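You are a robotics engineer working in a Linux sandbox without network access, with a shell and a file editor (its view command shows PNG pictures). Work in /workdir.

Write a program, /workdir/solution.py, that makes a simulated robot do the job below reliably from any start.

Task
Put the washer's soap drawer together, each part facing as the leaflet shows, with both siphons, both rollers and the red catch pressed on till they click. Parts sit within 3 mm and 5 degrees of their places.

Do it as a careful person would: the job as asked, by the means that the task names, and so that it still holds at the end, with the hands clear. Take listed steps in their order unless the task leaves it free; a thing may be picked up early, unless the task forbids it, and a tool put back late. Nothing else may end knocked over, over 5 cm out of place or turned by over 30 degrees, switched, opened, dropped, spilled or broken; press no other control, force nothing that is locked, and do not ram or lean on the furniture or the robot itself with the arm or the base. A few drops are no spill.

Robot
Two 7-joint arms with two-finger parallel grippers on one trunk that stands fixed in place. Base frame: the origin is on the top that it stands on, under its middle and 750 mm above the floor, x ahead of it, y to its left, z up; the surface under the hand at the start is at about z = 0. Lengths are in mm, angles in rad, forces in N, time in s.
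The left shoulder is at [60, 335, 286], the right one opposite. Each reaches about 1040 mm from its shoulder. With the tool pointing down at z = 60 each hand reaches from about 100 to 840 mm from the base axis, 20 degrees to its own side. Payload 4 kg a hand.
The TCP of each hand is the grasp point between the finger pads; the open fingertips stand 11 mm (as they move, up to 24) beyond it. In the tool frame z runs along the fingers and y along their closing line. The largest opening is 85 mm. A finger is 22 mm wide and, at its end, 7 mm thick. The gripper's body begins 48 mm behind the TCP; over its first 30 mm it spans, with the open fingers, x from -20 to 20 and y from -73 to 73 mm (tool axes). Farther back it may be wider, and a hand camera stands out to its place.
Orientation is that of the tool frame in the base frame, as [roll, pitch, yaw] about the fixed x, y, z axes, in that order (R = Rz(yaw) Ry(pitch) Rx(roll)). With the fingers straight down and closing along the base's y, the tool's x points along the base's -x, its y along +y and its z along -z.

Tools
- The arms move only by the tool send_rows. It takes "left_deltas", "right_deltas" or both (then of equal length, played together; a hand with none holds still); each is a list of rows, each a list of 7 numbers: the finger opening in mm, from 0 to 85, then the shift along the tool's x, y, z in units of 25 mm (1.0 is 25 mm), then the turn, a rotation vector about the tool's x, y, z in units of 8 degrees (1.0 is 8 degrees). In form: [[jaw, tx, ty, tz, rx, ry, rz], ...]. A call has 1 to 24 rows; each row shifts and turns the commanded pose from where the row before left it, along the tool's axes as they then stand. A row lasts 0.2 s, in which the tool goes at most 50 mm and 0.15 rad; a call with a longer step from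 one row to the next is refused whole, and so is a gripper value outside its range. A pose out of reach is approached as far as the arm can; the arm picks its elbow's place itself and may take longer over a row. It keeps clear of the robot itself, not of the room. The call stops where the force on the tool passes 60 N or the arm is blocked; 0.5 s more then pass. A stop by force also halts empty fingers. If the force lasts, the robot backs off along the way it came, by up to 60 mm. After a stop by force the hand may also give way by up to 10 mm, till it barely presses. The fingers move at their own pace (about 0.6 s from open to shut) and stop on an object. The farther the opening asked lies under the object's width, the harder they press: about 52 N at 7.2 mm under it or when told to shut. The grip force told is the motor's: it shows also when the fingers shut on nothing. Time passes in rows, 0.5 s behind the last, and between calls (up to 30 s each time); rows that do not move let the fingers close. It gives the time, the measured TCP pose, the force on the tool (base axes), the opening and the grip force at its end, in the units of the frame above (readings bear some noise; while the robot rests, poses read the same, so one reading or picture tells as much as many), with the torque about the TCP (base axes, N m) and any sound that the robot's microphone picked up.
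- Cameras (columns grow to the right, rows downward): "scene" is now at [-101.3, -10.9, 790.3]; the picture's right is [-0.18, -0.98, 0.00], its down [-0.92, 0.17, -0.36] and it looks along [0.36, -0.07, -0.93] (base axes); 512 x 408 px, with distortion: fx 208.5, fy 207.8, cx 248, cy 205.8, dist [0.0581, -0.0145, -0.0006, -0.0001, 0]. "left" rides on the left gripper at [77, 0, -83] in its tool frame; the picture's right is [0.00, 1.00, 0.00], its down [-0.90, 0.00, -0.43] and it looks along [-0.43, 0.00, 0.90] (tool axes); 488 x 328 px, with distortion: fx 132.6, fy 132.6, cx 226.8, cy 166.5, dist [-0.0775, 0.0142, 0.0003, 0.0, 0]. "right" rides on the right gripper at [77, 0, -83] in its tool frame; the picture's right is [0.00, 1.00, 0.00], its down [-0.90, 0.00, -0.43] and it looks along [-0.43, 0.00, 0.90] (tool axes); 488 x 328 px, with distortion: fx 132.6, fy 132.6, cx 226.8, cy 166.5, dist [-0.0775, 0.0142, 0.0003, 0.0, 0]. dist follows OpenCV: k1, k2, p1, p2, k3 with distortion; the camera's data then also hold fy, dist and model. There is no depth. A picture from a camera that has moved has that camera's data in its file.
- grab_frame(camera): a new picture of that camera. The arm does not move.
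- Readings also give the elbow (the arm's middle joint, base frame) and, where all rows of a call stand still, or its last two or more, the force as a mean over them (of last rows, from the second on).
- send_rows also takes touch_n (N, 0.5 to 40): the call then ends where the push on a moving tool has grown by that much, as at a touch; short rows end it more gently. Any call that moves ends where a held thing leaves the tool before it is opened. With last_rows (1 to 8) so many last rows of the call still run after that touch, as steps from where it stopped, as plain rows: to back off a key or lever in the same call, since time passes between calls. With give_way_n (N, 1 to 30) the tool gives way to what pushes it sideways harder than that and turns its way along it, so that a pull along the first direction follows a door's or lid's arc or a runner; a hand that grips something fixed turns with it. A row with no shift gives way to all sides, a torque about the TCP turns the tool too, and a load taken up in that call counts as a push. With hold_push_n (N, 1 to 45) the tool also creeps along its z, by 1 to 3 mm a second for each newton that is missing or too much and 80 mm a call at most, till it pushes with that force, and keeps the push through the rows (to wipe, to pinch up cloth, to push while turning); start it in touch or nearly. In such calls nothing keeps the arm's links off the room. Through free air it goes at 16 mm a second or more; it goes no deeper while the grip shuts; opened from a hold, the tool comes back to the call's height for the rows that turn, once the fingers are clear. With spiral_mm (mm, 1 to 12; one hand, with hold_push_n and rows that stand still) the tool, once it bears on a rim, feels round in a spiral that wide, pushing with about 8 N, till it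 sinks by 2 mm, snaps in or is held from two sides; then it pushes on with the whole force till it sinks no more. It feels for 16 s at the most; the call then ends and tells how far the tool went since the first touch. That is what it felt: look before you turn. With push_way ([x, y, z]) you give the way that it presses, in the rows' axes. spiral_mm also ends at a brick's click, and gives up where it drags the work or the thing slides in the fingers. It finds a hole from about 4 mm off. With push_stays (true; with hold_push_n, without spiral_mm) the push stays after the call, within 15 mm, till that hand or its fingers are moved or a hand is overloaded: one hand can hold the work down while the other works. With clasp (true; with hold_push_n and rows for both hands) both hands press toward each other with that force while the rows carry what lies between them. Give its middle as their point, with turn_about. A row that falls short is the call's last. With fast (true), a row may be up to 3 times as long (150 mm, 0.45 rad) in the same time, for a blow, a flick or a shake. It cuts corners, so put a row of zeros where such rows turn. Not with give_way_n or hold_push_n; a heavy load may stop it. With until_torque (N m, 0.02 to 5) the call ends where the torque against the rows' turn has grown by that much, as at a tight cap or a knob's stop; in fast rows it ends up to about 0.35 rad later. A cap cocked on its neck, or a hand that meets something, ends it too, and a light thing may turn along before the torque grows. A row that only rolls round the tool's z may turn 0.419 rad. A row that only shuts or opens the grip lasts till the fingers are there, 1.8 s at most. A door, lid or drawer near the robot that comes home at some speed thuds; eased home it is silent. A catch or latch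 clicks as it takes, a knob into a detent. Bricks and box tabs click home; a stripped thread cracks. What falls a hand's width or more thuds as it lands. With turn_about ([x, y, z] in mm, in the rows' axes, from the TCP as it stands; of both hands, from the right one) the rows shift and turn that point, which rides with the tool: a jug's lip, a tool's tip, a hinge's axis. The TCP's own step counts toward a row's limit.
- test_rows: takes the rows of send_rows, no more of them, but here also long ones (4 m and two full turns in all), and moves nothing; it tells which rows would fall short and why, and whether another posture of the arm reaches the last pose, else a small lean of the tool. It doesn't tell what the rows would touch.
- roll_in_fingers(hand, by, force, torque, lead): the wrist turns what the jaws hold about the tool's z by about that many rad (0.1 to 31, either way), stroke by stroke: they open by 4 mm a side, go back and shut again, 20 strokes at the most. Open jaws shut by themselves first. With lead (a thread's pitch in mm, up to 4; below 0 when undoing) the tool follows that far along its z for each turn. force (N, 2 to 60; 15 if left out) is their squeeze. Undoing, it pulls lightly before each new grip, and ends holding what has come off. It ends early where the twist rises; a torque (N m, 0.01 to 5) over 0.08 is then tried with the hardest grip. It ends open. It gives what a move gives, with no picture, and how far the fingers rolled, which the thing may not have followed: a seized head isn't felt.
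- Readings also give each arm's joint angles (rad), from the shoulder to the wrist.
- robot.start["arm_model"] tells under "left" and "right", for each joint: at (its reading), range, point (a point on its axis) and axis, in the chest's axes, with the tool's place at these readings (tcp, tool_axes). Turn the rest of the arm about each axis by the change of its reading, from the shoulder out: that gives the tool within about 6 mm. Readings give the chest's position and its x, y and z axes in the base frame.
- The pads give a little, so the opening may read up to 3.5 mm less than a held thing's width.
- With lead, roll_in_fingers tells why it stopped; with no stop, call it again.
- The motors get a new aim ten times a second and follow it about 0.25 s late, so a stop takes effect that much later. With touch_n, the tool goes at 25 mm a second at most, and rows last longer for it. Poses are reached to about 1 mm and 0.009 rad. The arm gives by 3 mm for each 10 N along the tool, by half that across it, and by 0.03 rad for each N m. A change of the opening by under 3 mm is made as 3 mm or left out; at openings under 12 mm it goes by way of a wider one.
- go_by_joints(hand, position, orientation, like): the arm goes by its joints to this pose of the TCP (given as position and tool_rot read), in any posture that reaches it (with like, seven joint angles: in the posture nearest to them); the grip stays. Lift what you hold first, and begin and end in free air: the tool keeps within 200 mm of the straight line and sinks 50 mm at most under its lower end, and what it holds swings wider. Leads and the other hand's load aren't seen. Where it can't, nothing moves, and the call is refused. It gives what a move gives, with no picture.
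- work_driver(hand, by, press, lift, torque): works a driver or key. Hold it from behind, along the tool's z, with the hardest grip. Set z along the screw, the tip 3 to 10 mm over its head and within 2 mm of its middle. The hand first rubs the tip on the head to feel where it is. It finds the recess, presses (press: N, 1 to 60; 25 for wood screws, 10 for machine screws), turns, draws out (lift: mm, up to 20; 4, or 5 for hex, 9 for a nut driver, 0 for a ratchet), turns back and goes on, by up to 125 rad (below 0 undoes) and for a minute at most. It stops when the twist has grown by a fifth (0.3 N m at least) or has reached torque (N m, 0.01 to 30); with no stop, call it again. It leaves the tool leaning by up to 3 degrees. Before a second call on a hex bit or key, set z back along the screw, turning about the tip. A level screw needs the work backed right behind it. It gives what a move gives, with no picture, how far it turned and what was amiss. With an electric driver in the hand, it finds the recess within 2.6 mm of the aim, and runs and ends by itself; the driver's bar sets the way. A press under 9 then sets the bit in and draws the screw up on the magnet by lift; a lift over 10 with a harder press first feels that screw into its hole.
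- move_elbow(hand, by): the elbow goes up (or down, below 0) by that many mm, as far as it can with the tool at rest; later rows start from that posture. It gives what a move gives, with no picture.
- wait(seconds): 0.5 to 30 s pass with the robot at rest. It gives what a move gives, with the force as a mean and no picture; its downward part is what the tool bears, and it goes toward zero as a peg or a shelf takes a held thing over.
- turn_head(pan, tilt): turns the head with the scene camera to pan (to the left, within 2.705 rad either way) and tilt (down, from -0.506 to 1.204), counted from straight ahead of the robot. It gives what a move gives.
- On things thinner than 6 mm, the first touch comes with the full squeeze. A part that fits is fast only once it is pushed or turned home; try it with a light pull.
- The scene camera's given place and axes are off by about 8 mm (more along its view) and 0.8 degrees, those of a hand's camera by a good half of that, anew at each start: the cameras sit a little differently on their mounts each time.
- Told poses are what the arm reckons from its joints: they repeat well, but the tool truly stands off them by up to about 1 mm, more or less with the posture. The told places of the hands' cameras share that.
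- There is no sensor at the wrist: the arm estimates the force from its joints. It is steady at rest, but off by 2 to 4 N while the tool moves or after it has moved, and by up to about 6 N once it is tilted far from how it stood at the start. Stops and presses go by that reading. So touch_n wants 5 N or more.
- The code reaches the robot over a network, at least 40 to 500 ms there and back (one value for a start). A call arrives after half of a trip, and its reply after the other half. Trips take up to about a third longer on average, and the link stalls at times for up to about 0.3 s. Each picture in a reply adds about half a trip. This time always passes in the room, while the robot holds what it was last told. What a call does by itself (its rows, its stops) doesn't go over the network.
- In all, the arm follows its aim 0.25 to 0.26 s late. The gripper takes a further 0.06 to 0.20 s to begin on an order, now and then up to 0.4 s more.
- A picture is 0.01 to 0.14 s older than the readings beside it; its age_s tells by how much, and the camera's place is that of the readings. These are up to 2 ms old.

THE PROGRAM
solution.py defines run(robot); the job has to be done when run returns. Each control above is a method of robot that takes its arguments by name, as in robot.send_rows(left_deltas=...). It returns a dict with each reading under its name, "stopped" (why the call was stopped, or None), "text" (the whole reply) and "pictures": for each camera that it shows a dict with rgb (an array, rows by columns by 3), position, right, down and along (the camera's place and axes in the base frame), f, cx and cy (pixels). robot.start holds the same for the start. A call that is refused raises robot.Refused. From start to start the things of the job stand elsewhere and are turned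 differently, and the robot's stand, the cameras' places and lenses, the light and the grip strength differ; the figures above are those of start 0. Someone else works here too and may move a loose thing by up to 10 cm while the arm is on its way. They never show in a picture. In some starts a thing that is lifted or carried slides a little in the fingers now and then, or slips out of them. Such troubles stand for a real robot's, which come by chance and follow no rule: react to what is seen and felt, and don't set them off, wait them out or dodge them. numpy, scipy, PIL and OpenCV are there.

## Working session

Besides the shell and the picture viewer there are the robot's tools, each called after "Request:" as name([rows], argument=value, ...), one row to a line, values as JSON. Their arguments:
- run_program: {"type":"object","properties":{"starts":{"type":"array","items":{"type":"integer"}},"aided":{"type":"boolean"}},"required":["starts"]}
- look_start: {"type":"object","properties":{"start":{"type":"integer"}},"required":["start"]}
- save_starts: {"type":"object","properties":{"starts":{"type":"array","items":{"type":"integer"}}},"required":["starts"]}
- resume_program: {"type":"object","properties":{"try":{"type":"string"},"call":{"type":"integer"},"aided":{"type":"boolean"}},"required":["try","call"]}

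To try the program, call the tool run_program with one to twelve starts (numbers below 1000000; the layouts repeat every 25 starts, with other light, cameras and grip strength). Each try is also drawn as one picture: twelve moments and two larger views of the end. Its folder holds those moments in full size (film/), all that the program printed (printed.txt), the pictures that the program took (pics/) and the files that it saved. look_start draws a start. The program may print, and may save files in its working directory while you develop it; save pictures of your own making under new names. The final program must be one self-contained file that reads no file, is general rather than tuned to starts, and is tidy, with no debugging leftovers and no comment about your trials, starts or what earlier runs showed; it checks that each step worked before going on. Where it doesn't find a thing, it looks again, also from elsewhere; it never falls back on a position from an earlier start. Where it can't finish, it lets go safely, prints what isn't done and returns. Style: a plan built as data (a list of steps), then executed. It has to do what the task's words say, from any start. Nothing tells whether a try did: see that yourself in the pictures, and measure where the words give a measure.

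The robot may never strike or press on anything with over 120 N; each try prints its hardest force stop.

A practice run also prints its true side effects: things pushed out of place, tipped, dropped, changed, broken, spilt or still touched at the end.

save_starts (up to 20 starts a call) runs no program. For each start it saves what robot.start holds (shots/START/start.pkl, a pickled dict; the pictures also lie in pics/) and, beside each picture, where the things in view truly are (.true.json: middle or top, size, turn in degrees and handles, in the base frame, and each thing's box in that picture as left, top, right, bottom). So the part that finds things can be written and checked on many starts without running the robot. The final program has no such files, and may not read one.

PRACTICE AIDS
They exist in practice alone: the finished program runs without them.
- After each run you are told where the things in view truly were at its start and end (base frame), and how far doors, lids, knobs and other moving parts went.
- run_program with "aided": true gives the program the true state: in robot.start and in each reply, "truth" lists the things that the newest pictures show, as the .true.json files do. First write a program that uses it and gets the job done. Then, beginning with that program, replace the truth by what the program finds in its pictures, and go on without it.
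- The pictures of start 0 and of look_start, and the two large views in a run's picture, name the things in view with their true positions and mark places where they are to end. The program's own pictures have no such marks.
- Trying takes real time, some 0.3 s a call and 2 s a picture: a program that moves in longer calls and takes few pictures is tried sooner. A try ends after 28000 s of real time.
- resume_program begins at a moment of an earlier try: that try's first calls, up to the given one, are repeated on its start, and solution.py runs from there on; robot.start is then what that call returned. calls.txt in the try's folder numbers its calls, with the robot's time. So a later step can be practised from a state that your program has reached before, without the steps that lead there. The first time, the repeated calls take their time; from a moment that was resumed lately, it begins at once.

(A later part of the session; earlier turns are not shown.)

Request:
run_program(starts=[0,1,3,4,5,6,8,18], aided=true)

```text
start 0: the program crashed; ended at 35 s after 11 calls; force stops 0; side effects: none; picture: runs/013_start0/film.png
truly, at the start (base frame, mm): soap drawer body middle [260.0, -134.0, 30.0], turned -107.0 degrees; softener cover middle [344.0, 235.0, 22.0], turned 180.0 degrees; bleach cover middle [193.0, 165.0, 19.0], turned -103.0 degrees; wide gate middle [420.0, 186.0, 42.0], turned -100.0 degrees; narrow gate middle [436.0, 276.0, 42.0], turned -100.0 degrees; drawer front panel middle [316.0, -466.0, 41.0], turned -11.0 degrees; softener siphon middle [235.0, 221.0, 24.0], turned -100.0 degrees; bleach siphon middle [251.0, 309.0, 24.0], turned -100.0 degrees; glide roller middle [284.0, -388.0, 11.0], turned -5.0 degrees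; glide roller middle [329.0, -376.0, 11.0], turned -101.0 degrees; release catch middle [405.0, -391.0, 19.0], turned -101.0 degrees; soap drawer leaflet middle [585.0, -100.0, 133.0], turned -90.0 degrees; soap drawer trim tray middle [323.0, -431.0, 6.0], turned -101.0 degrees; soap drawer insert tray middle [332.0, 249.0, 10.0], turned -100.0 degrees
truly, at the end (base frame, mm): soap drawer body middle [260.0, -134.0, 30.0], turned -107.0 degrees; softener cover middle [344.0, 235.0, 22.0], turned 180.0 degrees; bleach cover middle [193.0, 165.0, 19.0], turned -103.0 degrees; wide gate middle [420.0, 186.0, 42.0], turned -100.0 degrees; narrow gate middle [436.0, 276.0, 42.0], turned -100.0 degrees; drawer front panel middle [316.0, -466.0, 41.0], turned -11.0 degrees; softener siphon middle [235.0, 221.0, 24.0], turned -100.0 degrees; bleach siphon middle [251.0, 309.0, 24.0], turned -100.0 degrees; glide roller middle [284.0, -388.0, 11.0], turned -5.0 degrees; glide roller middle [329.0, -376.0, 11.0], turned -101.0 degrees; release catch middle [405.0, -391.0, 19.0], turned -101.0 degrees; soap drawer trim tray middle [323.0, -431.0, 6.0], turned -101.0 degrees; soap drawer leaflet middle [585.0, -100.0, 133.0], turned -90.0 degrees; soap drawer insert tray middle [332.0, 249.0, 10.0], turned -100.0 degrees
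   [3] l J  at [ 271.8 -135.1  200.4] F [ 2.3 -0.7  1. ] w 85.2 g 0.1 
   [8] l J  at [ 312.7 -120.2  149.6] F [0.  0.  0.2] w 85.2 g 0.0 
   [13] r J  at [ 188.  -441.   419.7] F [-0.1  0.1  0.6] w 85.2 g 0.1 
   [22] r J  at [ -61.  -210.6  419.7] F [-0.7 -0.5 -0.4] w 85.2 g 0.1 
   [24] r J  at [ -82.6 -189.9  339.9] F [ 0.8 -0.2  1.9] w 85.2 g 0.1 
   [29] l J  at [ 214.2 -189.9  220. ] F [ 1.6 -1.3  0.5] w 85.2 g 0.0 
   [34] l J  at [ 238.4 -155.3  149.6] F [ 1.5 -1.8  2.7] w 85.2 g 0.1 
calib left [-2.66  2.73 -1.3  -0.24  0.52  0.33] [ 255.73 -132.82   -0.   -107.37    0.  ] 0.9240048250904704
Traceback (most recent call last):
  File "solution.py", line 962, in run
    calibrate(b, arm)
    ~~~~~~~~~^^^^^^^^
  File "solution.py", line 844, in calibrate
    b.travel(arm, tool)
    ~~~~~~~~^^^^^^^^^^^
  File "solution.py", line 738, in travel
    raise Trouble(f"no clear way for the {arm.name} arm")
<run_path>.Trouble: no clear way for the right arm

start 1: the program ran to its end; ended at 435 s after 224 calls; force stops 0; side effects: none; picture: runs/013_start1/film.png
truly, at the start (base frame, mm): soap drawer body middle [308.0, -125.0, 30.0], turned 164.0 degrees; softener cover middle [307.0, 274.0, 22.0], turned 171.0 degrees; bleach cover middle [234.0, 170.0, 21.0], turned 80.0 degrees; wide gate middle [417.0, 190.0, 42.0], turned -100.0 degrees; narrow gate middle [433.0, 280.0, 42.0], turned -100.0 degrees; drawer front panel middle [334.0, -446.0, 41.0], turned 5.0 degrees; softener siphon middle [232.0, 225.0, 24.0], turned -100.0 degrees; bleach siphon middle [248.0, 313.0, 24.0], turned -100.0 degrees; glide roller middle [265.0, -403.0, 11.0], turned 27.0 degrees; glide roller middle [322.0, -356.0, 11.0], turned -85.0 degrees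; release catch middle [399.0, -350.0, 19.0], turned -85.0 degrees; soap drawer leaflet middle [589.0, -59.0, 133.0], turned -90.0 degrees; soap drawer trim tray middle [331.0, -410.0, 6.0], turned -85.0 degrees; soap drawer insert tray middle [328.0, 253.0, 10.0], turned -100.0 degrees
truly, at the end (base frame, mm): soap drawer body middle [312.0, -126.0, 30.0], turned 163.0 degrees; softener cover middle [290.0, -172.0, 62.0], turned 163.0 degrees; bleach cover middle [322.0, -68.0, 62.0], turned 163.0 degrees; wide gate middle [356.0, -167.0, 42.0], turned 163.0 degrees; narrow gate middle [252.0, -83.0, 78.0], turned 163.0 degrees; drawer front panel middle [350.0, 5.0, 38.0], turned 163.0 degrees; softener siphon middle [290.0, -172.0, 28.0], turned -17.0 degrees; glide roller middle [342.0, -263.0, 53.0], turned 180.0 degrees; glide roller middle [136.0, -440.0, 7.0], turned 46.0 degrees; release catch middle [280.0, -232.0, 61.0], turned 163.0 degrees; soap drawer leaflet middle [589.0, -59.0, 133.0], turned -90.0 degrees; soap drawer insert tray middle [326.0, 254.0, 10.0], turned -100.0 degrees
truly, parts that move: spray bottle trigger turns from 0 (shut) to 20 (open) degrees: -0 at the start, -0 to -0 on the way, -0 at the end
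1   0.31]
   [402] r  {'touch_n': 7} at [ 278.  -239.3   88.5] F [-1.8 -0.3  2.2] w 23.9 g 49.7 ['stopped in row 5 (right hand): TOUCH']
 height 1.8958422217148296
   [404] r  {'hold_push_n': 39.760000000000005} at [ 278.2 -239.5   87.3] F [-7.4 -0.3 39.7] w 23.9 g 50.3 ['heard: snap']
 height after press 0.6958422217148268
   [405] r   at [ 278.  -239.7   87.3] F [-2.4 -0.3  0.6] w 32.9 g 0.1 
   [407] r   at [ 278.1 -239.5  104.6] F [-1.2 -0.9  0.4] w 32.9 g 0.1 
 RESULT release catch ['heard: snap'] [(array([ 0.66,  0.11,  0.9 , -0.01,  0.01, -0.65]), [46.0, 76.0])]
   [408] r   at [ 277.9 -239.4  185.1] F [-0.4 -0.8 -0.6] w 32.9 g 0.0 
front panel right 0 Hold(width=17.8, pinch=(0, -20, 62), depth=24, closing=0, cost=0.0) False
   [412] r J  at [ 334.5 -455.5  184.9] F [-0.8 -0.1 -0.2] w 32.9 g 0.1 
   [414] r   at [ 334.9 -455.5  117.6] F [-0.9 -0.4  0.9] w 32.9 g 0.0 
 seen [ 333.2  -436.44    4.      4.61    0.  ] 0.9386503067484663
   [415] r   at [ 335.5 -456.6  108.4] F [-0.1  0.   1. ] w 32.9 g 0.1 
 seen [ 333.19 -436.47    4.      4.65    0.  ] 0.9335548172757475
   [416] r  {'touch_n': 8} at [ 334.6 -456.4   77.2] F [-1.2 -0.3  1.5] w 26.9 g 0.0 
   [418] r   at [ 334.8 -456.5   77.4] F [-0.8 -0.6  1.6] w 17.9 g 49.7 
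   [419] r   at [ 335.  -456.1  102.1] F [-1.1 -0.6 -2.4] w 17.9 g 49.8 
   ~~[419.1] in hand drawer front panel [ 0.39  9.21 36.08] tilt 0 at [ 334. -447.   66.]
   [420] r   at [ 334.3 -456.1  185.6] F [-0.9 -1.1 -1.8] w 17.9 g 49.9 
   [425] r J  at [352.6  14.6 184.7] F [ 0.2 -1.4 -0.6] w 17.9 g 50.0 
   [426] r   at [353.1  13.9 121.1] F [-1.6 -0.1 -1.7] w 17.9 g 50.1 
 body [ 312.57 -122.52    0.11  163.52    0.03] 0.8223350253807107 [ 0.14  0.89  0.04  0.01 -0.   -0.12]
 held 0.8727272727272727 [-0.21  0.3  -0.    0.    0.   -0.  ]
   [427] r   at [353.2  14.2 116.9] F [-1.8 -0.9 -1.3] w 17.9 g 49.6 
   [428] r   at [353.1  14.2 116.5] F [-2.1 -0.9 -1.6] w 17.9 g 49.3 
   [429] r   at [353.1  14.2 116.4] F [-2.1 -0.9 -1.6] w 17.9 g 49.6 
 miss [ 0.05 -0.6   0.06 -0.04  0.07  0.11]
   [432] r  {'touch_n': 7} at [352.9  13.9  74.6] F [-0.8 -1.2  1.8] w 17.9 g 50.1 ['stopped in row 9 (right hand): TOUCH']
 height 0.14329677383616968
   [433] r   at [352.8  13.8  74.5] F [-0.6 -1.3  0.6] w 26.5 g 0.1 
   [434] r   at [352.5  13.3 105.2] F [-1.1  0.  -1.2] w 26.0 g 0.0 
 RESULT front panel [] [(array([ 0.37, -0.4 , -0.07, -0.02,  0.02, -0.52]), [1.0, 76.0])]
   [435] r   at [352.7  12.5 185.3] F [-0.8 -0.1  0.2] w 26.0 g 0.1

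start 3: the program crashed; ended at 31 s after 10 calls; force stops 0; side effects: none; picture: runs/013_start3/film.png
truly, at the start (base frame, mm): soap drawer body middle [306.0, -102.0, 30.0], turned 90.0 degrees; softener cover middle [325.0, 305.0, 22.0], turned 72.0 degrees; bleach cover middle [312.0, 173.0, 22.0], turned -139.0 degrees; wide gate middle [425.0, 188.0, 42.0], turned -88.0 degrees; narrow gate middle [422.0, 280.0, 42.0], turned -88.0 degrees; drawer front panel middle [322.0, -439.0, 41.0], turned 5.0 degrees; softener siphon middle [237.0, 184.0, 24.0], turned -88.0 degrees; bleach siphon middle [234.0, 274.0, 24.0], turned -88.0 degrees; glide roller middle [286.0, -558.0, 7.0], turned -26.0 degrees; glide roller middle [310.0, -350.0, 11.0], turned -85.0 degrees; release catch middle [386.0, -343.0, 19.0], turned -85.0 degrees; soap drawer leaflet middle [580.0, -60.0, 133.0], turned -90.0 degrees; soap drawer trim tray middle [319.0, -404.0, 6.0], turned -85.0 degrees; soap drawer insert tray middle [326.0, 232.0, 10.0], turned -88.0 degrees
truly, at the end (base frame, mm): soap drawer body middle [306.0, -102.0, 30.0], turned 90.0 degrees; softener cover middle [325.0, 305.0, 22.0], turned 72.0 degrees; bleach cover middle [312.0, 173.0, 22.0], turned -139.0 degrees; wide gate middle [425.0, 188.0, 42.0], turned -88.0 degrees; narrow gate middle [422.0, 280.0, 42.0], turned -88.0 degrees; drawer front panel middle [322.0, -439.0, 41.0], turned 5.0 degrees; softener siphon middle [237.0, 184.0, 24.0], turned -88.0 degrees; bleach siphon middle [234.0, 274.0, 24.0], turned -88.0 degrees; glide roller middle [310.0, -350.0, 11.0], turned -85.0 degrees; release catch middle [386.0, -343.0, 19.0], turned -85.0 degrees; soap drawer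 leaflet middle [580.0, -60.0, 133.0], turned -90.0 degrees; soap drawer trim tray middle [319.0, -404.0, 6.0], turned -85.0 degrees; soap drawer insert tray middle [326.0, 232.0, 10.0], turned -88.0 degrees
truly, parts that move: spray bottle trigger turns from 0 (shut) to 20 (open) degrees: -0 at the start, -0 to -0 on the way, -0 at the end
   [3] l J  at [ 325.8 -102.   200. ] F [0.  0.9 0.5] w 85.1 g 0.0 
   [8] l J  at [364.4 -82.5 149.5] F [0.7 0.3 0.3] w 85.1 g 0.0 
   [12] r J  at [ 225.1 -475.1  340.5] F [ 0.9  0.4 -0.3] w 85.1 g 0.1 
   [21] r J  at [ -82.7 -189.6  339.8] F [-0.3  0.9 -0.7] w 85.1 g 0.1 
   [26] l J  at [ 275.5 -163.4  219.6] F [ 0.  -1.3 -0.3] w 85.1 g 0.0 
   [31] l J  at [ 295.7 -126.7  150.2] F [-1.  -0.4 -0.7] w 85.1 g 0.0 
calib left [-2.8   1.44 -0.48 -0.35  0.34 -0.1 ] [ 310.55 -101.93   -0.     90.29    0.  ] 0.937424789410349
Traceback (most recent call last):
  File "solution.py", line 962, in run
    calibrate(b, arm)
    ~~~~~~~~~^^^^^^^^
  File "solution.py", line 844, in calibrate
    b.travel(arm, tool)
    ~~~~~~~~^^^^^^^^^^^
  File "solution.py", line 738, in travel
    raise Trouble(f"no clear way for the {arm.name} arm")
<run_path>.Trouble: no clear way for the right arm

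start 4: the program ran to its end; ended at 533 s after 227 calls; force stops 0; side effects: none; picture: runs/013_start4/film.png
truly, at the start (base frame, mm): soap drawer body middle [282.0, -136.0, 30.0], turned -92.0 degrees; softener cover middle [309.0, 269.0, 22.0], turned -105.0 degrees; bleach cover middle [298.0, 176.0, 22.0], turned -13.0 degrees; wide gate middle [379.0, 155.0, 42.0], turned -105.0 degrees; narrow gate middle [403.0, 244.0, 42.0], turned -105.0 degrees; drawer front panel middle [307.0, -413.0, 41.0], turned -5.0 degrees; softener siphon middle [198.0, 206.0, 24.0], turned -105.0 degrees; bleach siphon middle [222.0, 293.0, 24.0], turned -105.0 degrees; glide roller middle [285.0, -543.0, 7.0], turned 160.0 degrees; glide roller middle [310.0, -322.0, 11.0], turned -95.0 degrees; release catch middle [386.0, -329.0, 19.0], turned -95.0 degrees; soap drawer leaflet middle [575.0, -101.0, 133.0], turned -89.0 degrees; soap drawer trim tray middle [310.0, -377.0, 6.0], turned -95.0 degrees; soap drawer insert tray middle [297.0, 226.0, 10.0], turned -105.0 degrees
truly, at the end (base frame, mm): soap drawer body middle [288.0, -137.0, 30.0], turned -93.0 degrees; softener cover middle [338.0, -147.0, 62.0], turned -92.0 degrees; bleach cover middle [228.0, -141.0, 60.0], turned -93.0 degrees; wide gate middle [316.0, -84.0, 42.0], turned -93.0 degrees; drawer front panel middle [151.0, -130.0, 38.0], turned -93.0 degrees; softener siphon middle [337.0, -146.0, 28.0], turned -108.0 degrees; glide roller middle [414.0, -75.0, 53.0], turned -108.0 degrees; glide roller middle [407.0, -211.0, 53.0], turned -3.0 degrees; release catch middle [398.0, -143.0, 61.0], turned -93.0 degrees; soap drawer trim tray middle [310.0, -377.0, 6.0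], turned -95.0 degrees; water filter base middle [170.0, -10.0, -196.0], turned -90.0 degrees; bug lantern base middle [170.0, -270.0, -201.0], turned -90.0 degrees; soap drawer insert tray middle [298.0, 215.0, 10.0], turned -99.0 degrees; soap drawer leaflet middle [575.0, -101.0, 133.0], turned -89.0 degrees
.   -0.    0.   -0.2 ]
 held 0.7272727272727273 [-0.24 -0.06 -0.   -0.    0.    0.  ]
   [523] l   at [ 141.8 -128.9  116.8] F [-1.1 -0.4 -0.6] w 17.9 g 54.9 
   ~~[522.6] MOVED glide roller1 [ 407. -211.   53.] -3.0 -> [414. -75.  53.] -107.0 tilt 0; tool [ 141.8 -128.9  116.8]
   ~~[522.6] MOVED glide roller1 [414. -75.  53.] -107.0 -> [ 407. -211.   53.] -3.0 tilt 0; tool [ 141.8 -128.9  116.8]
   [524] l   at [ 143.  -130.2  116.6] F [-0.6 -0.2 -2.1] w 17.9 g 54.7 
   ~~[523.8] MOVED glide roller1 [ 407. -211.   53.] -3.0 -> [414. -75.  53.] -107.0 tilt 0; tool [ 143.  -130.2  116.6]
   ~~[523.8] MOVED glide roller1 [414. -75.  53.] -107.0 -> [ 407. -211.   53.] -3.0 tilt 0; tool [ 143.  -130.2  116.6]
   [525] l   at [ 143.  -128.7  117.3] F [-0.4 -0.5 -2.2] w 17.9 g 54.5 
   ~~[524.9] MOVED glide roller1 [ 407. -211.   53.] -3.0 -> [414. -75.  53.] -107.0 tilt 0; tool [ 143.  -128.7  117.3]
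   ~~[524.9] MOVED glide roller1 [414. -75.  53.] -107.0 -> [ 407. -211.   53.] -3.0 tilt 0; tool [ 143.  -128.7  117.3]
 miss [-0.91 -0.37 -0.5  -0.06  0.06  0.21]
   [528] l  {'touch_n': 7} at [ 142.3 -129.7   75.1] F [-0.1  1.   1.9] w 17.9 g 55.2 ['stopped in row 10 (left hand): TOUCH']
   ~~[528.1] MOVED glide roller1 [ 407. -211.   53.] -3.0 -> [414. -75.  53.] -108.0 tilt 0; tool [ 142.3 -129.7   75.1]
   ~~[528.1] MOVED glide roller1 [414. -75.  53.] -108.0 -> [ 407. -211.   53.] -3.0 tilt 0; tool [ 142.3 -129.7   75.1]
 height 0.3000045875388082
   [529] l   at [ 142.3 -129.7   75. ] F [0.1 0.5 0.3] w 26.0 g 0.1 
   ~~[529.4] MOVED glide roller1 [ 407. -211.   53.] -3.0 -> [414. -75.  53.] -108.0 tilt 0; tool [ 142.3 -129.7   75. ]
   ~~[529.4] MOVED glide roller1 [414. -75.  53.] -108.0 -> [ 407. -211.   53.] -3.0 tilt 0; tool [ 142.3 -129.7   75. ]
   [531] l   at [ 142.4 -129.4  105.2] F [-1.  -0.4 -2.1] w 26.0 g 0.1 
   ~~[530.9] MOVED glide roller1 [ 407. -211.   53.] -3.0 -> [414. -75.  53.] -108.0 tilt 0; tool [ 142.4 -129.4  105.2]
   ~~[530.9] MOVED glide roller1 [414. -75.  53.] -108.0 -> [ 407. -211.   53.] -3.0 tilt 0; tool [ 142.4 -129.4  105.2]
 RESULT front panel [] [(array([-0.12, -1.09, -0.1 ,  0.  , -0.01, -0.06]), [1.0, 76.0])]
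   [532] l   at [ 142.8 -128.9  185.7] F [-0.6 -0.6 -0.9] w 26.0 g 0.1 
   ~~[532.4] MOVED glide roller1 [ 407. -211.   53.] -3.0 -> [414. -75.  53.] -108.0 tilt 0; tool [ 142.8 -128.9  185.7]
   ~~[532.4] MOVED glide roller1 [414. -75.  53.] -108.0 -> [ 407. -211.   53.] -3.0 tilt 0; tool [ 142.8 -128.9  185.7]

start 5: the program crashed; ended at 23 s after 9 calls; force stops 0; side effects: none; picture: runs/013_start5/film.png
truly, at the start (base frame, mm): soap drawer body middle [305.0, -115.0, 30.0], turned -112.0 degrees; softener cover middle [300.0, 262.0, 22.0], turned 0.0 degrees; bleach cover middle [319.0, 140.0, 22.0], turned -77.0 degrees; wide gate middle [415.0, 161.0, 42.0], turned -77.0 degrees; narrow gate middle [394.0, 250.0, 42.0], turned -77.0 degrees; drawer front panel middle [354.0, -498.0, 41.0], turned 7.0 degrees; softener siphon middle [232.0, 119.0, 24.0], turned -77.0 degrees; bleach siphon middle [211.0, 206.0, 24.0], turned -77.0 degrees; glide roller middle [239.0, -413.0, 11.0], turned -105.0 degrees; glide roller middle [339.0, -408.0, 11.0], turned -83.0 degrees; release catch middle [415.0, -400.0, 19.0], turned -83.0 degrees; soap drawer leaflet middle [583.0, -25.0, 133.0], turned -92.0 degrees; soap drawer trim tray middle [350.0, -462.0, 6.0], turned -83.0 degrees; soap drawer insert tray middle [309.0, 184.0, 10.0], turned -77.0 degrees
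truly, at the end (base frame, mm): soap drawer body middle [305.0, -115.0, 30.0], turned -112.0 degrees; softener cover middle [300.0, 262.0, 22.0], turned 0.0 degrees; bleach cover middle [319.0, 140.0, 22.0], turned -77.0 degrees; wide gate middle [415.0, 161.0, 42.0], turned -77.0 degrees; narrow gate middle [394.0, 250.0, 42.0], turned -77.0 degrees; drawer front panel middle [354.0, -498.0, 41.0], turned 7.0 degrees; softener siphon middle [232.0, 119.0, 24.0], turned -77.0 degrees; bleach siphon middle [211.0, 206.0, 24.0], turned -77.0 degrees; glide roller middle [239.0, -413.0, 11.0], turned -105.0 degrees; glide roller middle [339.0, -408.0, 11.0], turned -83.0 degrees; release catch middle [415.0, -400.0, 19.0], turned -83.0 degrees; soap drawer leaflet middle [583.0, -25.0, 133.0], turned -92.0 degrees; soap drawer insert tray middle [309.0, 184.0, 10.0], turned -77.0 degrees; soap drawer trim tray middle [350.0, -462.0, 6.0], turned -83.0 degrees
   [2] l J  at [ 317.2 -114.6  199.8] F [-1.1  0.3  1.5] w 85.2 g 0.1 
   [8] l J  at [356.2 -95.5 149.6] F [-0.6 -2.4  2.2] w 85.2 g 0.1 
   [12] r J  at [ -82.2 -190.   339.8] F [-0.5  0.7  0.6] w 85.2 g 0.1 
   [17] l J  at [ 265.3 -174.6  220. ] F [-0.7 -1.7  2.2] w 85.2 g 0.0 
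   [22] l J  at [ 286.2 -138.   150.1] F [-1.4 -1.   1.1] w 85.2 g 0.0 
calib left [ 1.77  4.04  4.67 -0.11  0.34  0.4 ] [ 301.34 -112.73    0.   -111.8     0.  ] 0.8882306477093207
Traceback (most recent call last):
  File "solution.py", line 962, in run
    calibrate(b, arm)
    ~~~~~~~~~^^^^^^^^
  File "solution.py", line 844, in calibrate
    b.travel(arm, tool)
    ~~~~~~~~^^^^^^^^^^^
  File "solution.py", line 738, in travel
    raise Trouble(f"no clear way for the {arm.name} arm")
<run_path>.Trouble: no clear way for the right arm

start 6: the program ran to its end; ended at 417 s after 178 calls; force stops 0; side effects: none; picture: runs/013_start6/film.png
truly, at the start (base frame, mm): soap drawer body middle [289.0, -118.0, 30.0], turned -80.0 degrees; softener cover middle [336.0, 303.0, 22.0], turned -151.0 degrees; bleach cover middle [377.0, 177.0, 22.0], turned -156.0 degrees; wide gate middle [427.0, 191.0, 42.0], turned -80.0 degrees; narrow gate middle [411.0, 281.0, 42.0], turned -80.0 degrees; drawer front panel middle [334.0, -452.0, 41.0], turned 7.0 degrees; softener siphon middle [242.0, 159.0, 24.0], turned -80.0 degrees; bleach siphon middle [226.0, 248.0, 24.0], turned -80.0 degrees; glide roller middle [250.0, -341.0, 11.0], turned 28.0 degrees; glide roller middle [318.0, -363.0, 11.0], turned -83.0 degrees; release catch middle [394.0, -353.0, 19.0], turned -83.0 degrees; soap drawer leaflet middle [585.0, -100.0, 133.0], turned -90.0 degrees; soap drawer insert tray middle [322.0, 220.0, 10.0], turned -80.0 degrees; soap drawer trim tray middle [329.0, -417.0, 6.0], turned -83.0 degrees
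truly, at the end (base frame, mm): soap drawer body middle [281.0, -117.0, 30.0], turned -79.0 degrees; softener cover middle [331.0, -115.0, 62.0], turned -79.0 degrees; bleach cover middle [225.0, -135.0, 62.0], turned -79.0 degrees; wide gate middle [297.0, -59.0, 42.0], turned 101.0 degrees; narrow gate middle [269.0, -182.0, 42.0], turned 101.0 degrees; drawer front panel middle [337.0, -520.0, 27.0], turned 6.0 degrees; glide roller middle [390.0, -28.0, 53.0], turned 26.0 degrees; glide roller middle [313.0, -357.0, 11.0], turned 85.0 degrees; release catch middle [392.0, -355.0, 15.0], turned -76.0 degrees; soap drawer trim tray middle [325.0, -409.0, 6.0], turned -84.0 degrees; spray bottle trigger middle [450.0, -749.0, 97.0], turned to -0.0 degrees (shut 0.0, open 20.0); soap drawer insert tray middle [321.0, 220.0, 10.0], turned -80.0 degrees; spray bottle middle [450.0, -785.0, 7.0], turned -90.0 degrees; soap drawer leaflet middle [585.0, -100.0, 133.0], turned -90.0 degrees
truly, parts that move: spray bottle trigger turns from 0 (shut) to 20 (open) degrees: -0 at the start, -0 to -0 on the way, -0 at the end
2  76.1] F [-1.8  0.3 27.7] w 23.2 g 35.8 ['heard: snap']
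   ~~[359.8] in hand held roller [ 1.44 -0.28 24.08] tilt 0 at [390. -28.  53.]
 height after press 1.5083969826054897
   [362] r   at [396.8 -27.4  76. ] F [0.  0.3 2.3] w 32.4 g 0.1 
   [363] r   at [395.  -29.2  93. ] F [-0.6  0.3  0.4] w 32.4 g 0.2 
   ~~[363.2] MOVED glide roller1 [ 313. -357.   11.] 85.0 -> [390. -28.  53.] 26.0 tilt 0; tool [395.  -29.2  93. ]
   ~~[363.2] MOVED glide roller0 [ 251. -341.   11.] 26.0 -> [ 313. -357.   11.] 85.0 tilt 180; tool [395.  -29.2  93. ]
 RESULT left roller ['heard: snap'] [(array([ -2.44,  -1.92,  -0.09,   0.01,   0.01, 105.46]), [46.0, 60.0]), (array([ 306.92, -137.8 ,  -42.13,    0.01,    0.01,  164.46]), [4.0, 18.0])]
   [365] r   at [394.8 -29.4 185.9] F [-0.6  0.2  0.5] w 32.4 g 0.1 
right roller left 10 Hold(width=24, pinch=(0, 0, 8.2), depth=11.6, closing=0, cost=0) False
   [370] r J  at [ 198.9 -232.1  419.9] F [-0.5 -0.4  0.2] w 32.4 g 0.2 
   [375] r J  at [ -26.4 -183.6  419.4] F [-0.2  0.1  0.3] w 32.4 g 0.2 
   [377] r J  at [ -40.9 -157.2  339.7] F [-1.   0.4  1.1] w 32.4 g 0.0 
   [382] l J  at [ 316.4 -360.   184.7] F [-0.3  0.1 -0.1] w 12.0 g 0.1 
   [383] l   at [ 316.7 -360.1  112.2] F [-1.1  1.   0.5] w 38.0 g 0.0 
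TROUBLE right roller Trouble('fallen')
   [385] l   at [ 317.2 -359.8  184.6] F [-0.4 -0.5 -1.4] w 38.0 g 0.1 
   [386] r   at [ -41.  -157.3  340. ] F [-0.9  0.4  1. ] w 32.4 g 0.0 
release catch right 0 Hold(width=24, pinch=(0, 0, 24), depth=12, closing=270, cost=0) False
   [392] l J  at [252.7 276.8 339.8] F [-0.3 -0.9 -0.2] w 38.0 g 0.1 
   [394] r J  at [ -11.6 -176.2  420.5] F [-0.8 -0.3  0.1] w 32.4 g 0.2 
   [400] r J  at [ 230.2 -340.2  420.1] F [-1.1 -0.3 -0.9] w 32.4 g 0.1 
   [404] r J  at [ 401.9 -351.6  184.9] F [-0.3  0.4  0.8] w 32.4 g 0.1 
   [405] r   at [ 402.2 -351.8  111.8] F [-0.4 -0.8 -0.5] w 38.4 g 0.1 
TROUBLE release catch Trouble('fallen')
   [407] l   at [252.9 276.6 339.8] F [-0.1 -0.5  0.8] w 38.0 g 0.1 
   [408] r   at [ 402.  -351.8  185.3] F [-1.4  0.2  0.4] w 38.4 g 0.0 
front panel right 10 Hold(width=17.8, pinch=(0, -20, 62), depth=24, closing=180, cost=0.0) False
   [412] r J  at [ 333.3 -462.3  184.9] F [-0.8 -0.7  1. ] w 38.4 g 0.1 
   [414] r   at [ 332.  -461.4  118.8] F [ 0.1 -0.6 -0.1] w 32.4 g 0.0 
TROUBLE front panel Trouble('fallen')
   [416] l   at [252.9 276.6 339.8] F [-0.2 -0.7  0.8] w 38.0 g 0.1 
   [417] r   at [ 332.3 -461.1  185.5] F [-0.1  0.3  1. ] w 32.4 g 0.1

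start 8: the program ran to its end; ended at 416 s after 215 calls; force stops 0; side effects: none; picture: runs/013_start8/film.png
truly, at the start (base frame, mm): soap drawer body middle [261.0, -88.0, 30.0], turned -93.0 degrees; softener cover middle [279.0, 370.0, 21.0], turned -136.0 degrees; bleach cover middle [278.0, 155.0, 19.0], turned -12.0 degrees; wide gate middle [375.0, 231.0, 42.0], turned -85.0 degrees; narrow gate middle [368.0, 322.0, 42.0], turned -85.0 degrees; drawer front panel middle [271.0, -371.0, 41.0], turned -9.0 degrees; softener siphon middle [188.0, 217.0, 24.0], turned -85.0 degrees; bleach siphon middle [180.0, 307.0, 24.0], turned -85.0 degrees; glide roller middle [200.0, -307.0, 11.0], turned 9.0 degrees; glide roller middle [280.0, -280.0, 11.0], turned -99.0 degrees; release catch middle [356.0, -292.0, 19.0], turned -99.0 degrees; soap drawer leaflet middle [538.0, -19.0, 133.0], turned -89.0 degrees; soap drawer insert tray middle [274.0, 269.0, 10.0], turned -85.0 degrees; soap drawer trim tray middle [277.0, -336.0, 6.0], turned -99.0 degrees
truly, at the end (base frame, mm): soap drawer body middle [261.0, -93.0, 30.0], turned -92.0 degrees; softener cover middle [311.0, -103.0, 62.0], turned -92.0 degrees; bleach cover middle [202.0, -98.0, 62.0], turned -92.0 degrees; wide gate middle [289.0, -40.0, 42.0], turned -92.0 degrees; narrow gate middle [235.0, -155.0, 42.0], turned 88.0 degrees; drawer front panel middle [124.0, -89.0, 38.0], turned -92.0 degrees; softener siphon middle [311.0, -102.0, 28.0], turned 13.0 degrees; glide roller middle [200.0, -307.0, 11.0], turned 9.0 degrees; glide roller middle [280.0, -281.0, 11.0], turned -98.0 degrees; release catch middle [371.0, -97.0, 61.0], turned -92.0 degrees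; soap drawer insert tray middle [274.0, 269.0, 10.0], turned -85.0 degrees; soap drawer trim tray middle [277.0, -336.0, 6.0], turned -99.0 degrees; soap drawer leaflet middle [538.0, -19.0, 133.0], turned -89.0 degrees
truly, parts that move: spray bottle trigger turns from 0 (shut) to 20 (open) degrees: -0 at the start, -0 to -0 on the way, -0 at the end
    4.     -9.12    0.  ] 0.9516129032258065
   [376] r  {'touch_n': 8} at [ 271.8 -381.1   79.1] F [-1.5 -0.6 -0.6] w 26.8 g 0.1 
   [377] r   at [ 271.8 -381.2   79.3] F [-1.3 -0.9 -0.1] w 17.9 g 46.2 
   [379] r   at [ 271.9 -381.   104.8] F [-2.4 -0.5 -2.8] w 17.9 g 45.8 
   ~~[378.7] in hand drawer front panel [ 4.21 -9.86 38.62] tilt 0 at [ 271. -371.   66.]
   [380] r   at [ 271.4 -381.1  185.2] F [-1.6 -0.2 -1.4] w 17.9 g 46.1 
   [384] r J  at [207.   44.9 184.7] F [-0.3 -1.1 -0.7] w 17.9 g 45.7 
   [385] r   at [207.6  44.9  90.4] F [-1.5 -1.3 -1.6] w 17.9 g 45.9 
   [387] r  {'touch_n': 6} at [207.7  45.   75.4] F [-2.3 -1.4  0.2] w 17.9 g 46.0 ['stopped in row 4 (right hand): TOUCH']
   [388] r   at [207.8  45.1  75.4] F [-1.9 -1.4  0.8] w 30.4 g 0.0 
   [390] r   at [207.7  44.7 185.7] F [-0.5  0.3 -0.7] w 30.4 g 0.0 
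front panel right 0 Hold(width=17.8, pinch=(0, -20, 62), depth=24, closing=180, cost=0.0) False
   [393] r J  at [204.9  44.5 184.6] F [-0.2 -1.1  0.6] w 30.4 g 0.0 
   [394] r   at [204.9  45.7 114.1] F [-0.8 -0.1  2. ] w 30.4 g 0.0 
 seen [205.35  64.33   0.    -0.39   0.  ] 0.935672514619883
   [395] r   at [205.3  44.7 103.8] F [-0.2 -1.5  0.2] w 30.4 g 0.0 
 seen [205.5   64.31   0.    -0.42   0.  ] 0.9345794392523364
   [397] r  {'touch_n': 8} at [205.3  44.7  74.1] F [-0.9 -1.6  1.2] w 27.2 g 0.0 
   [399] r   at [205.4  44.8  74.2] F [-1.6 -2.4  2.9] w 17.9 g 44.9 
   [400] r   at [205.3  44.9  98.9] F [-0.4  1.2 -1. ] w 17.9 g 45.8 
   ~~[400.1] in hand drawer front panel [-0.34 -8.93 36.94] tilt 0 at [205.  54.  62.]
   [401] r   at [204.7  44.4 185.4] F [ 0.2  0.6 -2. ] w 17.9 g 45.6 
   [407] r J  at [114.2 -89.5 185.1] F [-0.5  0.9 -0.8] w 17.9 g 45.2 
   [408] r   at [113.7 -89.  121.6] F [-0.4  0.2 -0.5] w 17.9 g 45.6 
 body [257.11 -94.11  -0.   -91.86   0.01] 0.8938271604938272 [ 0.63  1.06 -0.01 -0.    0.   -0.08]
 held 0.88 [ 0.31 -0.25 -0.    0.    0.    0.  ]
   [410] r   at [115.  -89.4 117. ] F [-1.3 -0.2 -2.3] w 17.9 g 45.9 
 miss [-0.13  0.11  0.16  0.1   0.11 -0.05]
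   [412] r  {'touch_n': 7} at [115.2 -89.1  75.4] F [0.7 0.4 5.5] w 17.9 g 45.6 ['stopped in row 9 (right hand): TOUCH']
 height 0.23806578281963198
   [413] r   at [115.2 -89.2  75.3] F [-1.5  0.  -0.6] w 26.4 g 0.0 
   [414] r   at [115.2 -89.7 106. ] F [-0.9 -0.7 -1.2] w 26.4 g 0.0 
 RESULT front panel [] [(array([-0.76, -0.7 ,  0.03, -0.01,  0.  , -0.14]), [1.0, 76.0])]
   [416] r   at [114.8 -90.  185.6] F [-1.6  0.2  0.2] w 26.4 g 0.0

start 18: the program ran to its end; ended at 431 s after 217 calls; force stops 0; side effects: none; picture: runs/013_start18/film.png
truly, at the start (base frame, mm): soap drawer body middle [237.0, -93.0, 30.0], turned -112.0 degrees; softener cover middle [331.0, 299.0, 22.0], turned -176.0 degrees; bleach cover middle [282.0, 192.0, 22.0], turned -92.0 degrees; wide gate middle [380.0, 187.0, 42.0], turned -92.0 degrees; narrow gate middle [383.0, 279.0, 42.0], turned -92.0 degrees; drawer front panel middle [272.0, -399.0, 41.0], turned -5.0 degrees; softener siphon middle [192.0, 195.0, 24.0], turned -92.0 degrees; bleach siphon middle [195.0, 285.0, 24.0], turned -92.0 degrees; glide roller middle [199.0, -302.0, 11.0], turned -95.0 degrees; glide roller middle [274.0, -308.0, 11.0], turned -95.0 degrees; release catch middle [351.0, -315.0, 19.0], turned -95.0 degrees; soap drawer insert tray middle [284.0, 237.0, 10.0], turned -92.0 degrees; soap drawer leaflet middle [535.0, -50.0, 133.0], turned -90.0 degrees; soap drawer trim tray middle [275.0, -363.0, 6.0], turned -95.0 degrees
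truly, at the end (base frame, mm): soap drawer body middle [236.0, -91.0, 30.0], turned -113.0 degrees; softener cover middle [278.0, -117.0, 62.0], turned -113.0 degrees; bleach cover middle [179.0, -74.0, 62.0], turned -113.0 degrees; wide gate middle [281.0, -51.0, 42.0], turned -113.0 degrees; narrow gate middle [190.0, -138.0, 42.0], turned -113.0 degrees; drawer front panel middle [110.0, -37.0, 38.0], turned -113.0 degrees; softener siphon middle [279.0, -117.0, 28.0], turned 127.0 degrees; glide roller middle [376.0, -77.0, 53.0], turned 22.0 degrees; glide roller middle [322.0, -202.0, 53.0], turned 172.0 degrees; release catch middle [337.0, -134.0, 61.0], turned -113.0 degrees; soap drawer insert tray middle [285.0, 233.0, 10.0], turned -89.0 degrees; soap drawer trim tray middle [275.0, -363.0, 6.0], turned -95.0 degrees
truly, parts that move: spray bottle trigger turns from 0 (shut) to 20 (open) degrees: -0 at the start, -0 to -0 on the way, -0 at the end
2 -137.7  105.2] F [0.2 0.2 0.7] w 24.0 g 37.4 
   [386] r   at [ 345.2 -137.7  105.1] F [0.4 0.3 0.8] w 24.0 g 38.1 
 miss [-0.01  0.46 -0.21 -0.    0.06 -0.28]
   [388] r  {'touch_n': 7} at [ 345.8 -137.    89.1] F [-1.4 -1.4  1.5] w 24.0 g 38.0 ['stopped in row 5 (right hand): TOUCH']
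 height 2.2093077747589405
   [390] r  {'hold_push_n': 30.400000000000002} at [ 345.7 -137.2   87.8] F [-6.  -4.3 30.7] w 24.0 g 37.6 ['heard: snap']
 height after press 0.9093077747589433
   [392] r   at [ 345.4 -137.6   87.8] F [-0.1  0.4  1.5] w 31.6 g 0.1 
   [394] r   at [ 345.4 -137.3  106.3] F [-0.7  0.4 -1.3] w 31.6 g 0.1 
 RESULT release catch ['heard: snap'] [(array([-0.19,  0.1 ,  0.91, -0.  , -0.01, -0.1 ]), [46.0, 76.0])]
   [395] r   at [ 345.3 -137.4  185. ] F [ 0.3  1.1 -0.5] w 31.6 g 0.1 
front panel right 0 Hold(width=17.8, pinch=(42, -20, 62), depth=24, closing=0, cost=4.2) False
   [403] r J  at [ 312.9 -411.8  185.2] F [-1.2  2.2  0.2] w 31.6 g 0.0 
   [405] r   at [ 312.6 -412.7  117. ] F [ 0.2 -0.1  1.5] w 31.6 g 0.1 
 seen [ 272.31 -387.31    4.     -4.6     0.  ] 0.7795698924731183
   [406] r   at [ 312.9 -411.   107.7] F [0.2 0.9 0.5] w 31.6 g 0.1 
 seen [ 272.45 -387.26    4.     -4.58    0.  ] 0.7790055248618785
   [408] r  {'touch_n': 8} at [ 312.3 -410.8   78.1] F [0.1 1.  1.9] w 26.8 g 0.0 
   [409] r   at [ 312.4 -410.8   78. ] F [0.7 0.5 1.6] w 18.0 g 37.9 
   [411] r   at [ 312.6 -410.5  103.4] F [ 0.6  0.4 -1.6] w 18.0 g 37.6 
   ~~[410.8] in hand drawer front panel [41.66  9.21 37.19] tilt 0 at [ 272. -398.   66.]
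   [412] r   at [ 312.8 -410.1  185.4] F [ 1.1  1.7 -0.1] w 18.0 g 37.6 
   [421] r J  at [ 85.1 -72.4 185. ] F [-0.5  0.6 -1.4] w 18.0 g 38.0 
   [422] r   at [ 84.8 -72.5 121.9] F [ 0.3  1.7 -0.4] w 18.0 g 38.1 
 body [ 232.14  -88.58    0.09 -113.01    0.  ] 0.8820754716981132 [-0.86 -0.08  0.   -0.   -0.   -0.11]
 held 0.7454545454545455 [ 0.96  0.04 -0.    0.    0.   -0.  ]
   [424] r   at [ 85.1 -71.2 116.8] F [-0.6 -0.5 -0.3] w 18.0 g 36.9 
 miss [ 0.22 -0.12  0.29 -0.29  0.17 -0.03]
   [426] r  {'touch_n': 7} at [ 84.8 -71.3  75.4] F [1.4 1.4 1.9] w 18.0 g 37.6 ['stopped in row 9 (right hand): TOUCH']
 height 0.3064096170402735
   [428] r   at [ 84.9 -71.4  75.4] F [ 1.9 -0.5  1.5] w 26.4 g 0.1 
   [429] r   at [ 85.1 -71.5 105.4] F [-0.6  0.8 -2.4] w 26.4 g 0.0 
 RESULT front panel [] [(array([ 0.27, -0.09, -0.1 ,  0.  , -0.  ,  0.01]), [1.0, 76.0])]
   [431] r   at [ 84.8 -71.4 185.5] F [-0.3  0.7  0.3] w 26.4 g 0.1
```

```bash
cd /workdir; for s in 1 4 6 8 18; do echo == $s; grep -v "MOVED glide roller" runs/013_start$s/printed.txt | grep "~~\|TROUBLE\|RETRUTH\|spiral\|tips" | grep -v "spiral_mm" | awk '/in hand/{k=$4$5; if(k!=last){last=k; next}} {print}' | cut -c1-170; done; grep -n -A22 "^left roller" runs/013_start6/printed.txt | cut -c1-200
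```

```text
== 1
 height after spiral 55.816282299799866
   ~~[245.1] in hand narrow gate [-9.05 -1.73 64.62] tilt 59 at [247. -87.  78.]
   ~~[303.0] MOVED soap drawer body [ 307. -129.   30.] 164.0 -> [ 312. -126.   30.] 163.0 tilt 0; tool [ 343.2 -260.7   74.9]
   ~~[303.0] MOVED softener cover [ 287. -175.   62.] 165.0 -> [ 291. -172.   62.] 163.0 tilt 0; tool [ 343.2 -260.7   74.9]
   ~~[303.0] MOVED bleach cover [316. -71.  62.] 164.0 -> [322. -69.  62.] 163.0 tilt 0; tool [ 343.2 -260.7   74.9]
   ~~[303.0] MOVED wide gate [ 353. -169.   42.] 164.0 -> [ 357. -167.   42.] 163.0 tilt 0; tool [ 343.2 -260.7   74.9]
   ~~[303.0] MOVED narrow gate [247. -88.  78.] 164.0 -> [252. -83.  78.] 163.0 tilt 51; tool [ 343.2 -260.7   74.9]
   ~~[303.0] MOVED softener siphon [ 287. -175.   28.] -16.0 -> [ 291. -172.   28.] -17.0 tilt 0; tool [ 343.2 -260.7   74.9]
   ~~[303.0] MOVED bleach siphon [316. -71.  28.] -166.0 -> [322. -69.  28.] -167.0 tilt 0; tool [ 343.2 -260.7   74.9]
 height after spiral 0.8997330780996009
   ~~[327.6] in hand held roller [ 0.    0.06 21.22] tilt 0 at [ 321. -356.   36.]
 height after spiral 69.07741080690079
 tips height -2.2766335634153307
   ~~[365.7] MOVED narrow gate [252. -83.  78.] 163.0 -> [252. -87.  78.] 165.0 tilt 51; tool [ 215.4 -227.6   82.2]
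 tips height -3.4766335634153336 []
   ~~[367.0] MOVED soap drawer body [ 312. -129.   30.] 165.0 -> [ 312. -125.   30.] 164.0 tilt 0; tool [ 213.2 -220.1   84. ]
   ~~[367.0] MOVED softener cover [ 292. -174.   62.] 165.0 -> [ 291. -170.   62.] 164.0 tilt 0; tool [ 213.2 -220.1   84. ]
   ~~[367.0] MOVED bleach cover [321. -70.  62.] 164.0 -> [322. -66.  62.] 163.0 tilt 0; tool [ 213.2 -220.1   84. ]
   ~~[367.0] MOVED narrow gate [252. -87.  78.] 165.0 -> [252. -82.  78.] 164.0 tilt 51; tool [ 213.2 -220.1   84. ]
   ~~[367.0] MOVED softener siphon [ 292. -175.   28.] -15.0 -> [ 291. -171.   28.] -16.0 tilt 0; tool [ 213.2 -220.1   84. ]
   ~~[367.0] MOVED bleach siphon [321. -71.  28.] -166.0 -> [322. -67.  28.] -167.0 tilt 0; tool [ 213.2 -220.1   84. ]
== 4
   ~~[91.5] in hand softener siphon [-0.64  0.42 20.7 ] tilt 0 at [ 332. -145.   28.]
 height after spiral 1.0671298208963833
   ~~[188.0] in hand softener cover [ 0.11 -0.44 25.  ] tilt 2 at [ 330. -145.  160.]
   ~~[211.3] MOVED soap drawer body [ 282. -134.   30.] -93.0 -> [ 286. -135.   30.] -92.0 tilt 0; tool [ 335.4 -144.5   85. ]
   ~~[211.3] in hand softener cover [-0.09  0.47 23.06] tilt 0 at [ 337. -144.   62.]
   ~~[211.3] MOVED softener siphon [ 332. -143.   28.] -108.0 -> [ 336. -144.   28.] -107.0 tilt 0; tool [ 335.4 -144.5   85. ]
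   ~~[211.3] MOVED bleach siphon [ 223. -139.   28.] 73.0 -> [ 228. -139.   28.] 73.0 tilt 0; tool [ 335.4 -144.5   85. ]
 height after spiral 1.6277221383493838
   ~~[263.4] in hand bleach cover [ 0.9  -0.42 22.22] tilt 3 at [ 224. -139.   67.]
 height after spiral 4.721664632178715
   ~~[265.6] in hand bleach cover [ 4.1   0.4  28.63] tilt 11 at [ 226. -140.   60.]
   ~~[316.4] MOVED soap drawer insert tray [297. 226.  10.] -105.0 -> [298. 214.  10.] -99.0 tilt 0; tool [402.6 245.1  87.6]
   ~~[319.8] in hand narrow gate [  7.12  -1.24 146.38] tilt 69 at [403. 252.  39.]
TROUBLE narrow gate Trouble('lost')
   ~~[385.9] in hand held roller [-0.1  -0.54 21.04] tilt 0 at [ 309. -322.   36.]
   ~~[396.1] in hand held roller [-0.33 -0.54 20.92] tilt 17 at [ 360. -266.  162.]
   ~~[403.9] in hand held roller [ 0.15 -0.23 21.6 ] tilt 0 at [ 405. -209.  164.]
   ~~[414.0] in hand held roller [ 0.27  0.43 19.2 ] tilt 0 at [ 408. -212.   53.]
   ~~[478.8] in hand drawer front panel [ 5.59 -8.75 42.48] tilt 0 at [ 306. -413.  143.]
   ~~[508.1] in hand drawer front panel [ 0.16 -9.87 37.04] tilt 0 at [240.   6.  62.]
== 6
 height after spiral -1.1679838306084775
   ~~[327.3] MOVED drawer front panel [ 334. -452.   41.] 7.0 -> [ 334. -455.   49.] 7.0 tilt 7; tool [ 257.  -337.9   57.1]
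   ~~[327.3] MOVED release catch [ 394. -354.   19.] -83.0 -> [ 395. -355.   38.] -83.0 tilt 7; tool [ 257.  -337.9   57.1]
   ~~[327.3] MOVED soap drawer trim tray [ 330. -417.    6.] -83.0 -> [ 330. -416.   18.] -83.0 tilt 7; tool [ 257.  -337.9   57.1]
   ~~[329.2] MOVED drawer front panel [ 334. -455.   49.] 7.0 -> [ 337. -520.   27.] 6.0 tilt 104; tool [ 256.1 -337.8  185.4]
   ~~[329.2] in hand held roller [ 2.24  0.76 25.14] tilt 14 at [ 250. -340.  161.]
   ~~[329.2] MOVED release catch [ 395. -355.   38.] -83.0 -> [ 392. -355.   15.] -76.0 tilt 65; tool [ 256.1 -337.8  185.4]
   ~~[329.2] MOVED soap drawer trim tray [ 330. -416.   18.] -83.0 -> [ 325. -409.    6.] -84.0 tilt 0; tool [ 256.1 -337.8  185.4]
   ~~[357.3] in hand held roller [ 2.27 -0.49 25.15] tilt 6 at [390. -27.  54.]
 height after spiral 3.808396982605501
   ~~[359.8] in hand held roller [ 1.44 -0.28 24.08] tilt 0 at [390. -28.  53.]
TROUBLE right roller Trouble('fallen')
TROUBLE release catch Trouble('fallen')
TROUBLE front panel Trouble('fallen')
== 8
   ~~[92.4] in hand softener siphon [-1.42 -0.3  18.8 ] tilt 0 at [311. -99.  28.]
 height after spiral -0.31050416302639405
   ~~[201.2] MOVED bleach cover [278. 155.  19.] -12.0 -> [281. 130.  17.] -11.0 tilt 7; tool [278.4 154.5 112. ]
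   ~~[None] MOVED bleach cover [281. 130.  17.] -11.0 -> [284. 104.  11.] -11.0 tilt 1; tool [278.4 154.5 112. ]
 RETRUTH 51.97114584074513
   ~~[202.7] MOVED bleach cover [284. 104.  11.] -11.0 -> [285. 100.  10.] -11.0 tilt 0; tool [277.7 154.3 185.3]
   ~~[222.9] in hand bleach cover [ 1.72 -0.42 18.52] tilt 3 at [205. -96.  70.]
   ~~[229.9] in hand bleach cover [ 1.36  0.18 18.75] tilt 0 at [201. -97.  62.]
 height after spiral -1.8831155897642446
TROUBLE left roller Trouble("the left arm can't get there (it found no way there; nothing moved)")
TROUBLE right roller Trouble("the right arm can't make way")
   ~~[400.1] in hand drawer front panel [-0.34 -8.93 36.94] tilt 0 at [205.  54.  62.]
== 18
   ~~[142.1] MOVED narrow gate [383. 279.  42.] -92.0 -> [385. 279.  42.] -92.0 tilt 4; tool [333.1 296.1  45. ]
   ~~[153.3] in hand softener cover [-0.97 -0.38 21.57] tilt 0 at [ 282. -118.  164.]
 height after spiral -0.6849005117714455
   ~~[238.8] MOVED soap drawer insert tray [284. 237.  10.] -92.0 -> [286. 233.  10.] -89.0 tilt 0; tool [382.7 276.6  87.4]
   ~~[248.0] in hand narrow gate [ 2.26  0.8  48.31] tilt 0 at [ 193. -138.   98.]
 height after spiral 2.555599641732215
 height after spiral 1.2703630530771477
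   ~~[303.1] in hand held roller [ 0.45  0.26 16.4 ] tilt 0 at [376. -78.  53.]
   ~~[333.0] in hand held roller [ 0.06 -0.06 18.6 ] tilt 0 at [ 274. -308.   36.]
   ~~[349.1] in hand held roller [ 0.47  0.04 16.3 ] tilt 0 at [ 323. -203.   53.]
169:left roller right 20 Hold(width=24, pinch=(0, 0, 8.2), depth=11.6, closing=0, cost=0) False
170-   [311] l J  at [252.6 277.  340.2] F [ 0.2  0.7 -0.1] w 12.0 g 0.0 
171-   [314] r J  at [ 257.3 -339.3  184.7] F [-1.  -0.2  1.3] w 20.0 g 0.1 
172-   [315] r   at [ 255.9 -339.4  112. ] F [-0.4  0.6  1.2] w 38.0 g 0.1 
173- seen [ 249.93 -340.25    4.     28.      0.  ] 1.0
174-   [318] r   at [ 257.1 -338.7   50.2] F [-0.5  0.1  0.9] w 38.0 g 0.1 
175- seen [ 249.69 -340.37    4.     28.      0.  ] 0.9836065573770492
176-   [320] r  {'touch_n': 8} at [ 256.7 -338.3   32.1] F [-1.2  0.5  1.6] w 32.8 g 0.0 
177-   [326] r   at [ 256.6 -338.3   32.5] F [-1.8  0.8  3. ] w 26.0 g 35.5 
178-   [327] r   at [ 257.  -337.9   57.1] F [ 0.3 -0.8 -1. ] w 26.0 g 35.6 
179-   ~~[327.3] MOVED drawer front panel [ 334. -452.   41.] 7.0 -> [ 334. -455.   49.] 7.0 tilt 7; tool [ 257.  -337.9   57.1]
180-   ~~[327.3] in hand held roller [ 1.37  1.66 23.01] tilt 2 at [ 251. -341.   35.]
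181-   ~~[327.3] MOVED glide roller1 [ 318. -363.   11.] -83.0 -> [ 318. -363.   30.] -83.0 tilt 7; tool [ 257.  -337.9   57.1]
182-   ~~[327.3] MOVED release catch [ 394. -354.   19.] -83.0 -> [ 395. -355.   38.] -83.0 tilt 7; tool [ 257.  -337.9   57.1]
183-   ~~[327.3] MOVED soap drawer trim tray [ 330. -417.    6.] -83.0 -> [ 330. -416.   18.] -83.0 tilt 7; tool [ 257.  -337.9   57.1]
184-   [329] r   at [ 256.1 -337.8  185.4] F [-1.2  1.1  0.3] w 24.4 g 35.6 
185-   ~~[329.2] MOVED drawer front panel [ 334. -455.   49.] 7.0 -> [ 337. -520.   27.] 6.0 tilt 104; tool [ 256.1 -337.8  185.4]
186-   ~~[329.2] in hand held roller [ 2.24  0.76 25.14] tilt 14 at [ 250. -340.  161.]
187-   ~~[329.2] MOVED glide roller1 [ 318. -363.   30.] -83.0 -> [ 313. -357.   11.] 85.0 tilt 180; tool [ 256.1 -337.8  185.4]
188-   ~~[329.2] MOVED release catch [ 395. -355.   38.] -83.0 -> [ 392. -355.   15.] -76.0 tilt 65; tool [ 256.1 -337.8  185.4]
189-   ~~[329.2] MOVED soap drawer trim tray [ 330. -416.   18.] -83.0 -> [ 325. -409.    6.] -84.0 tilt 0; tool [ 256.1 -337.8  185.4]
190-   [332] r J  at [400.2 -29.  184.5] F [-0.5  0.1  0.9] w 24.4 g 36.1 
191-   [334] r   at [400.3 -29.3  94.3] F [-1.2 -0.2  1.6] w 24.4 g 35.8 
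```

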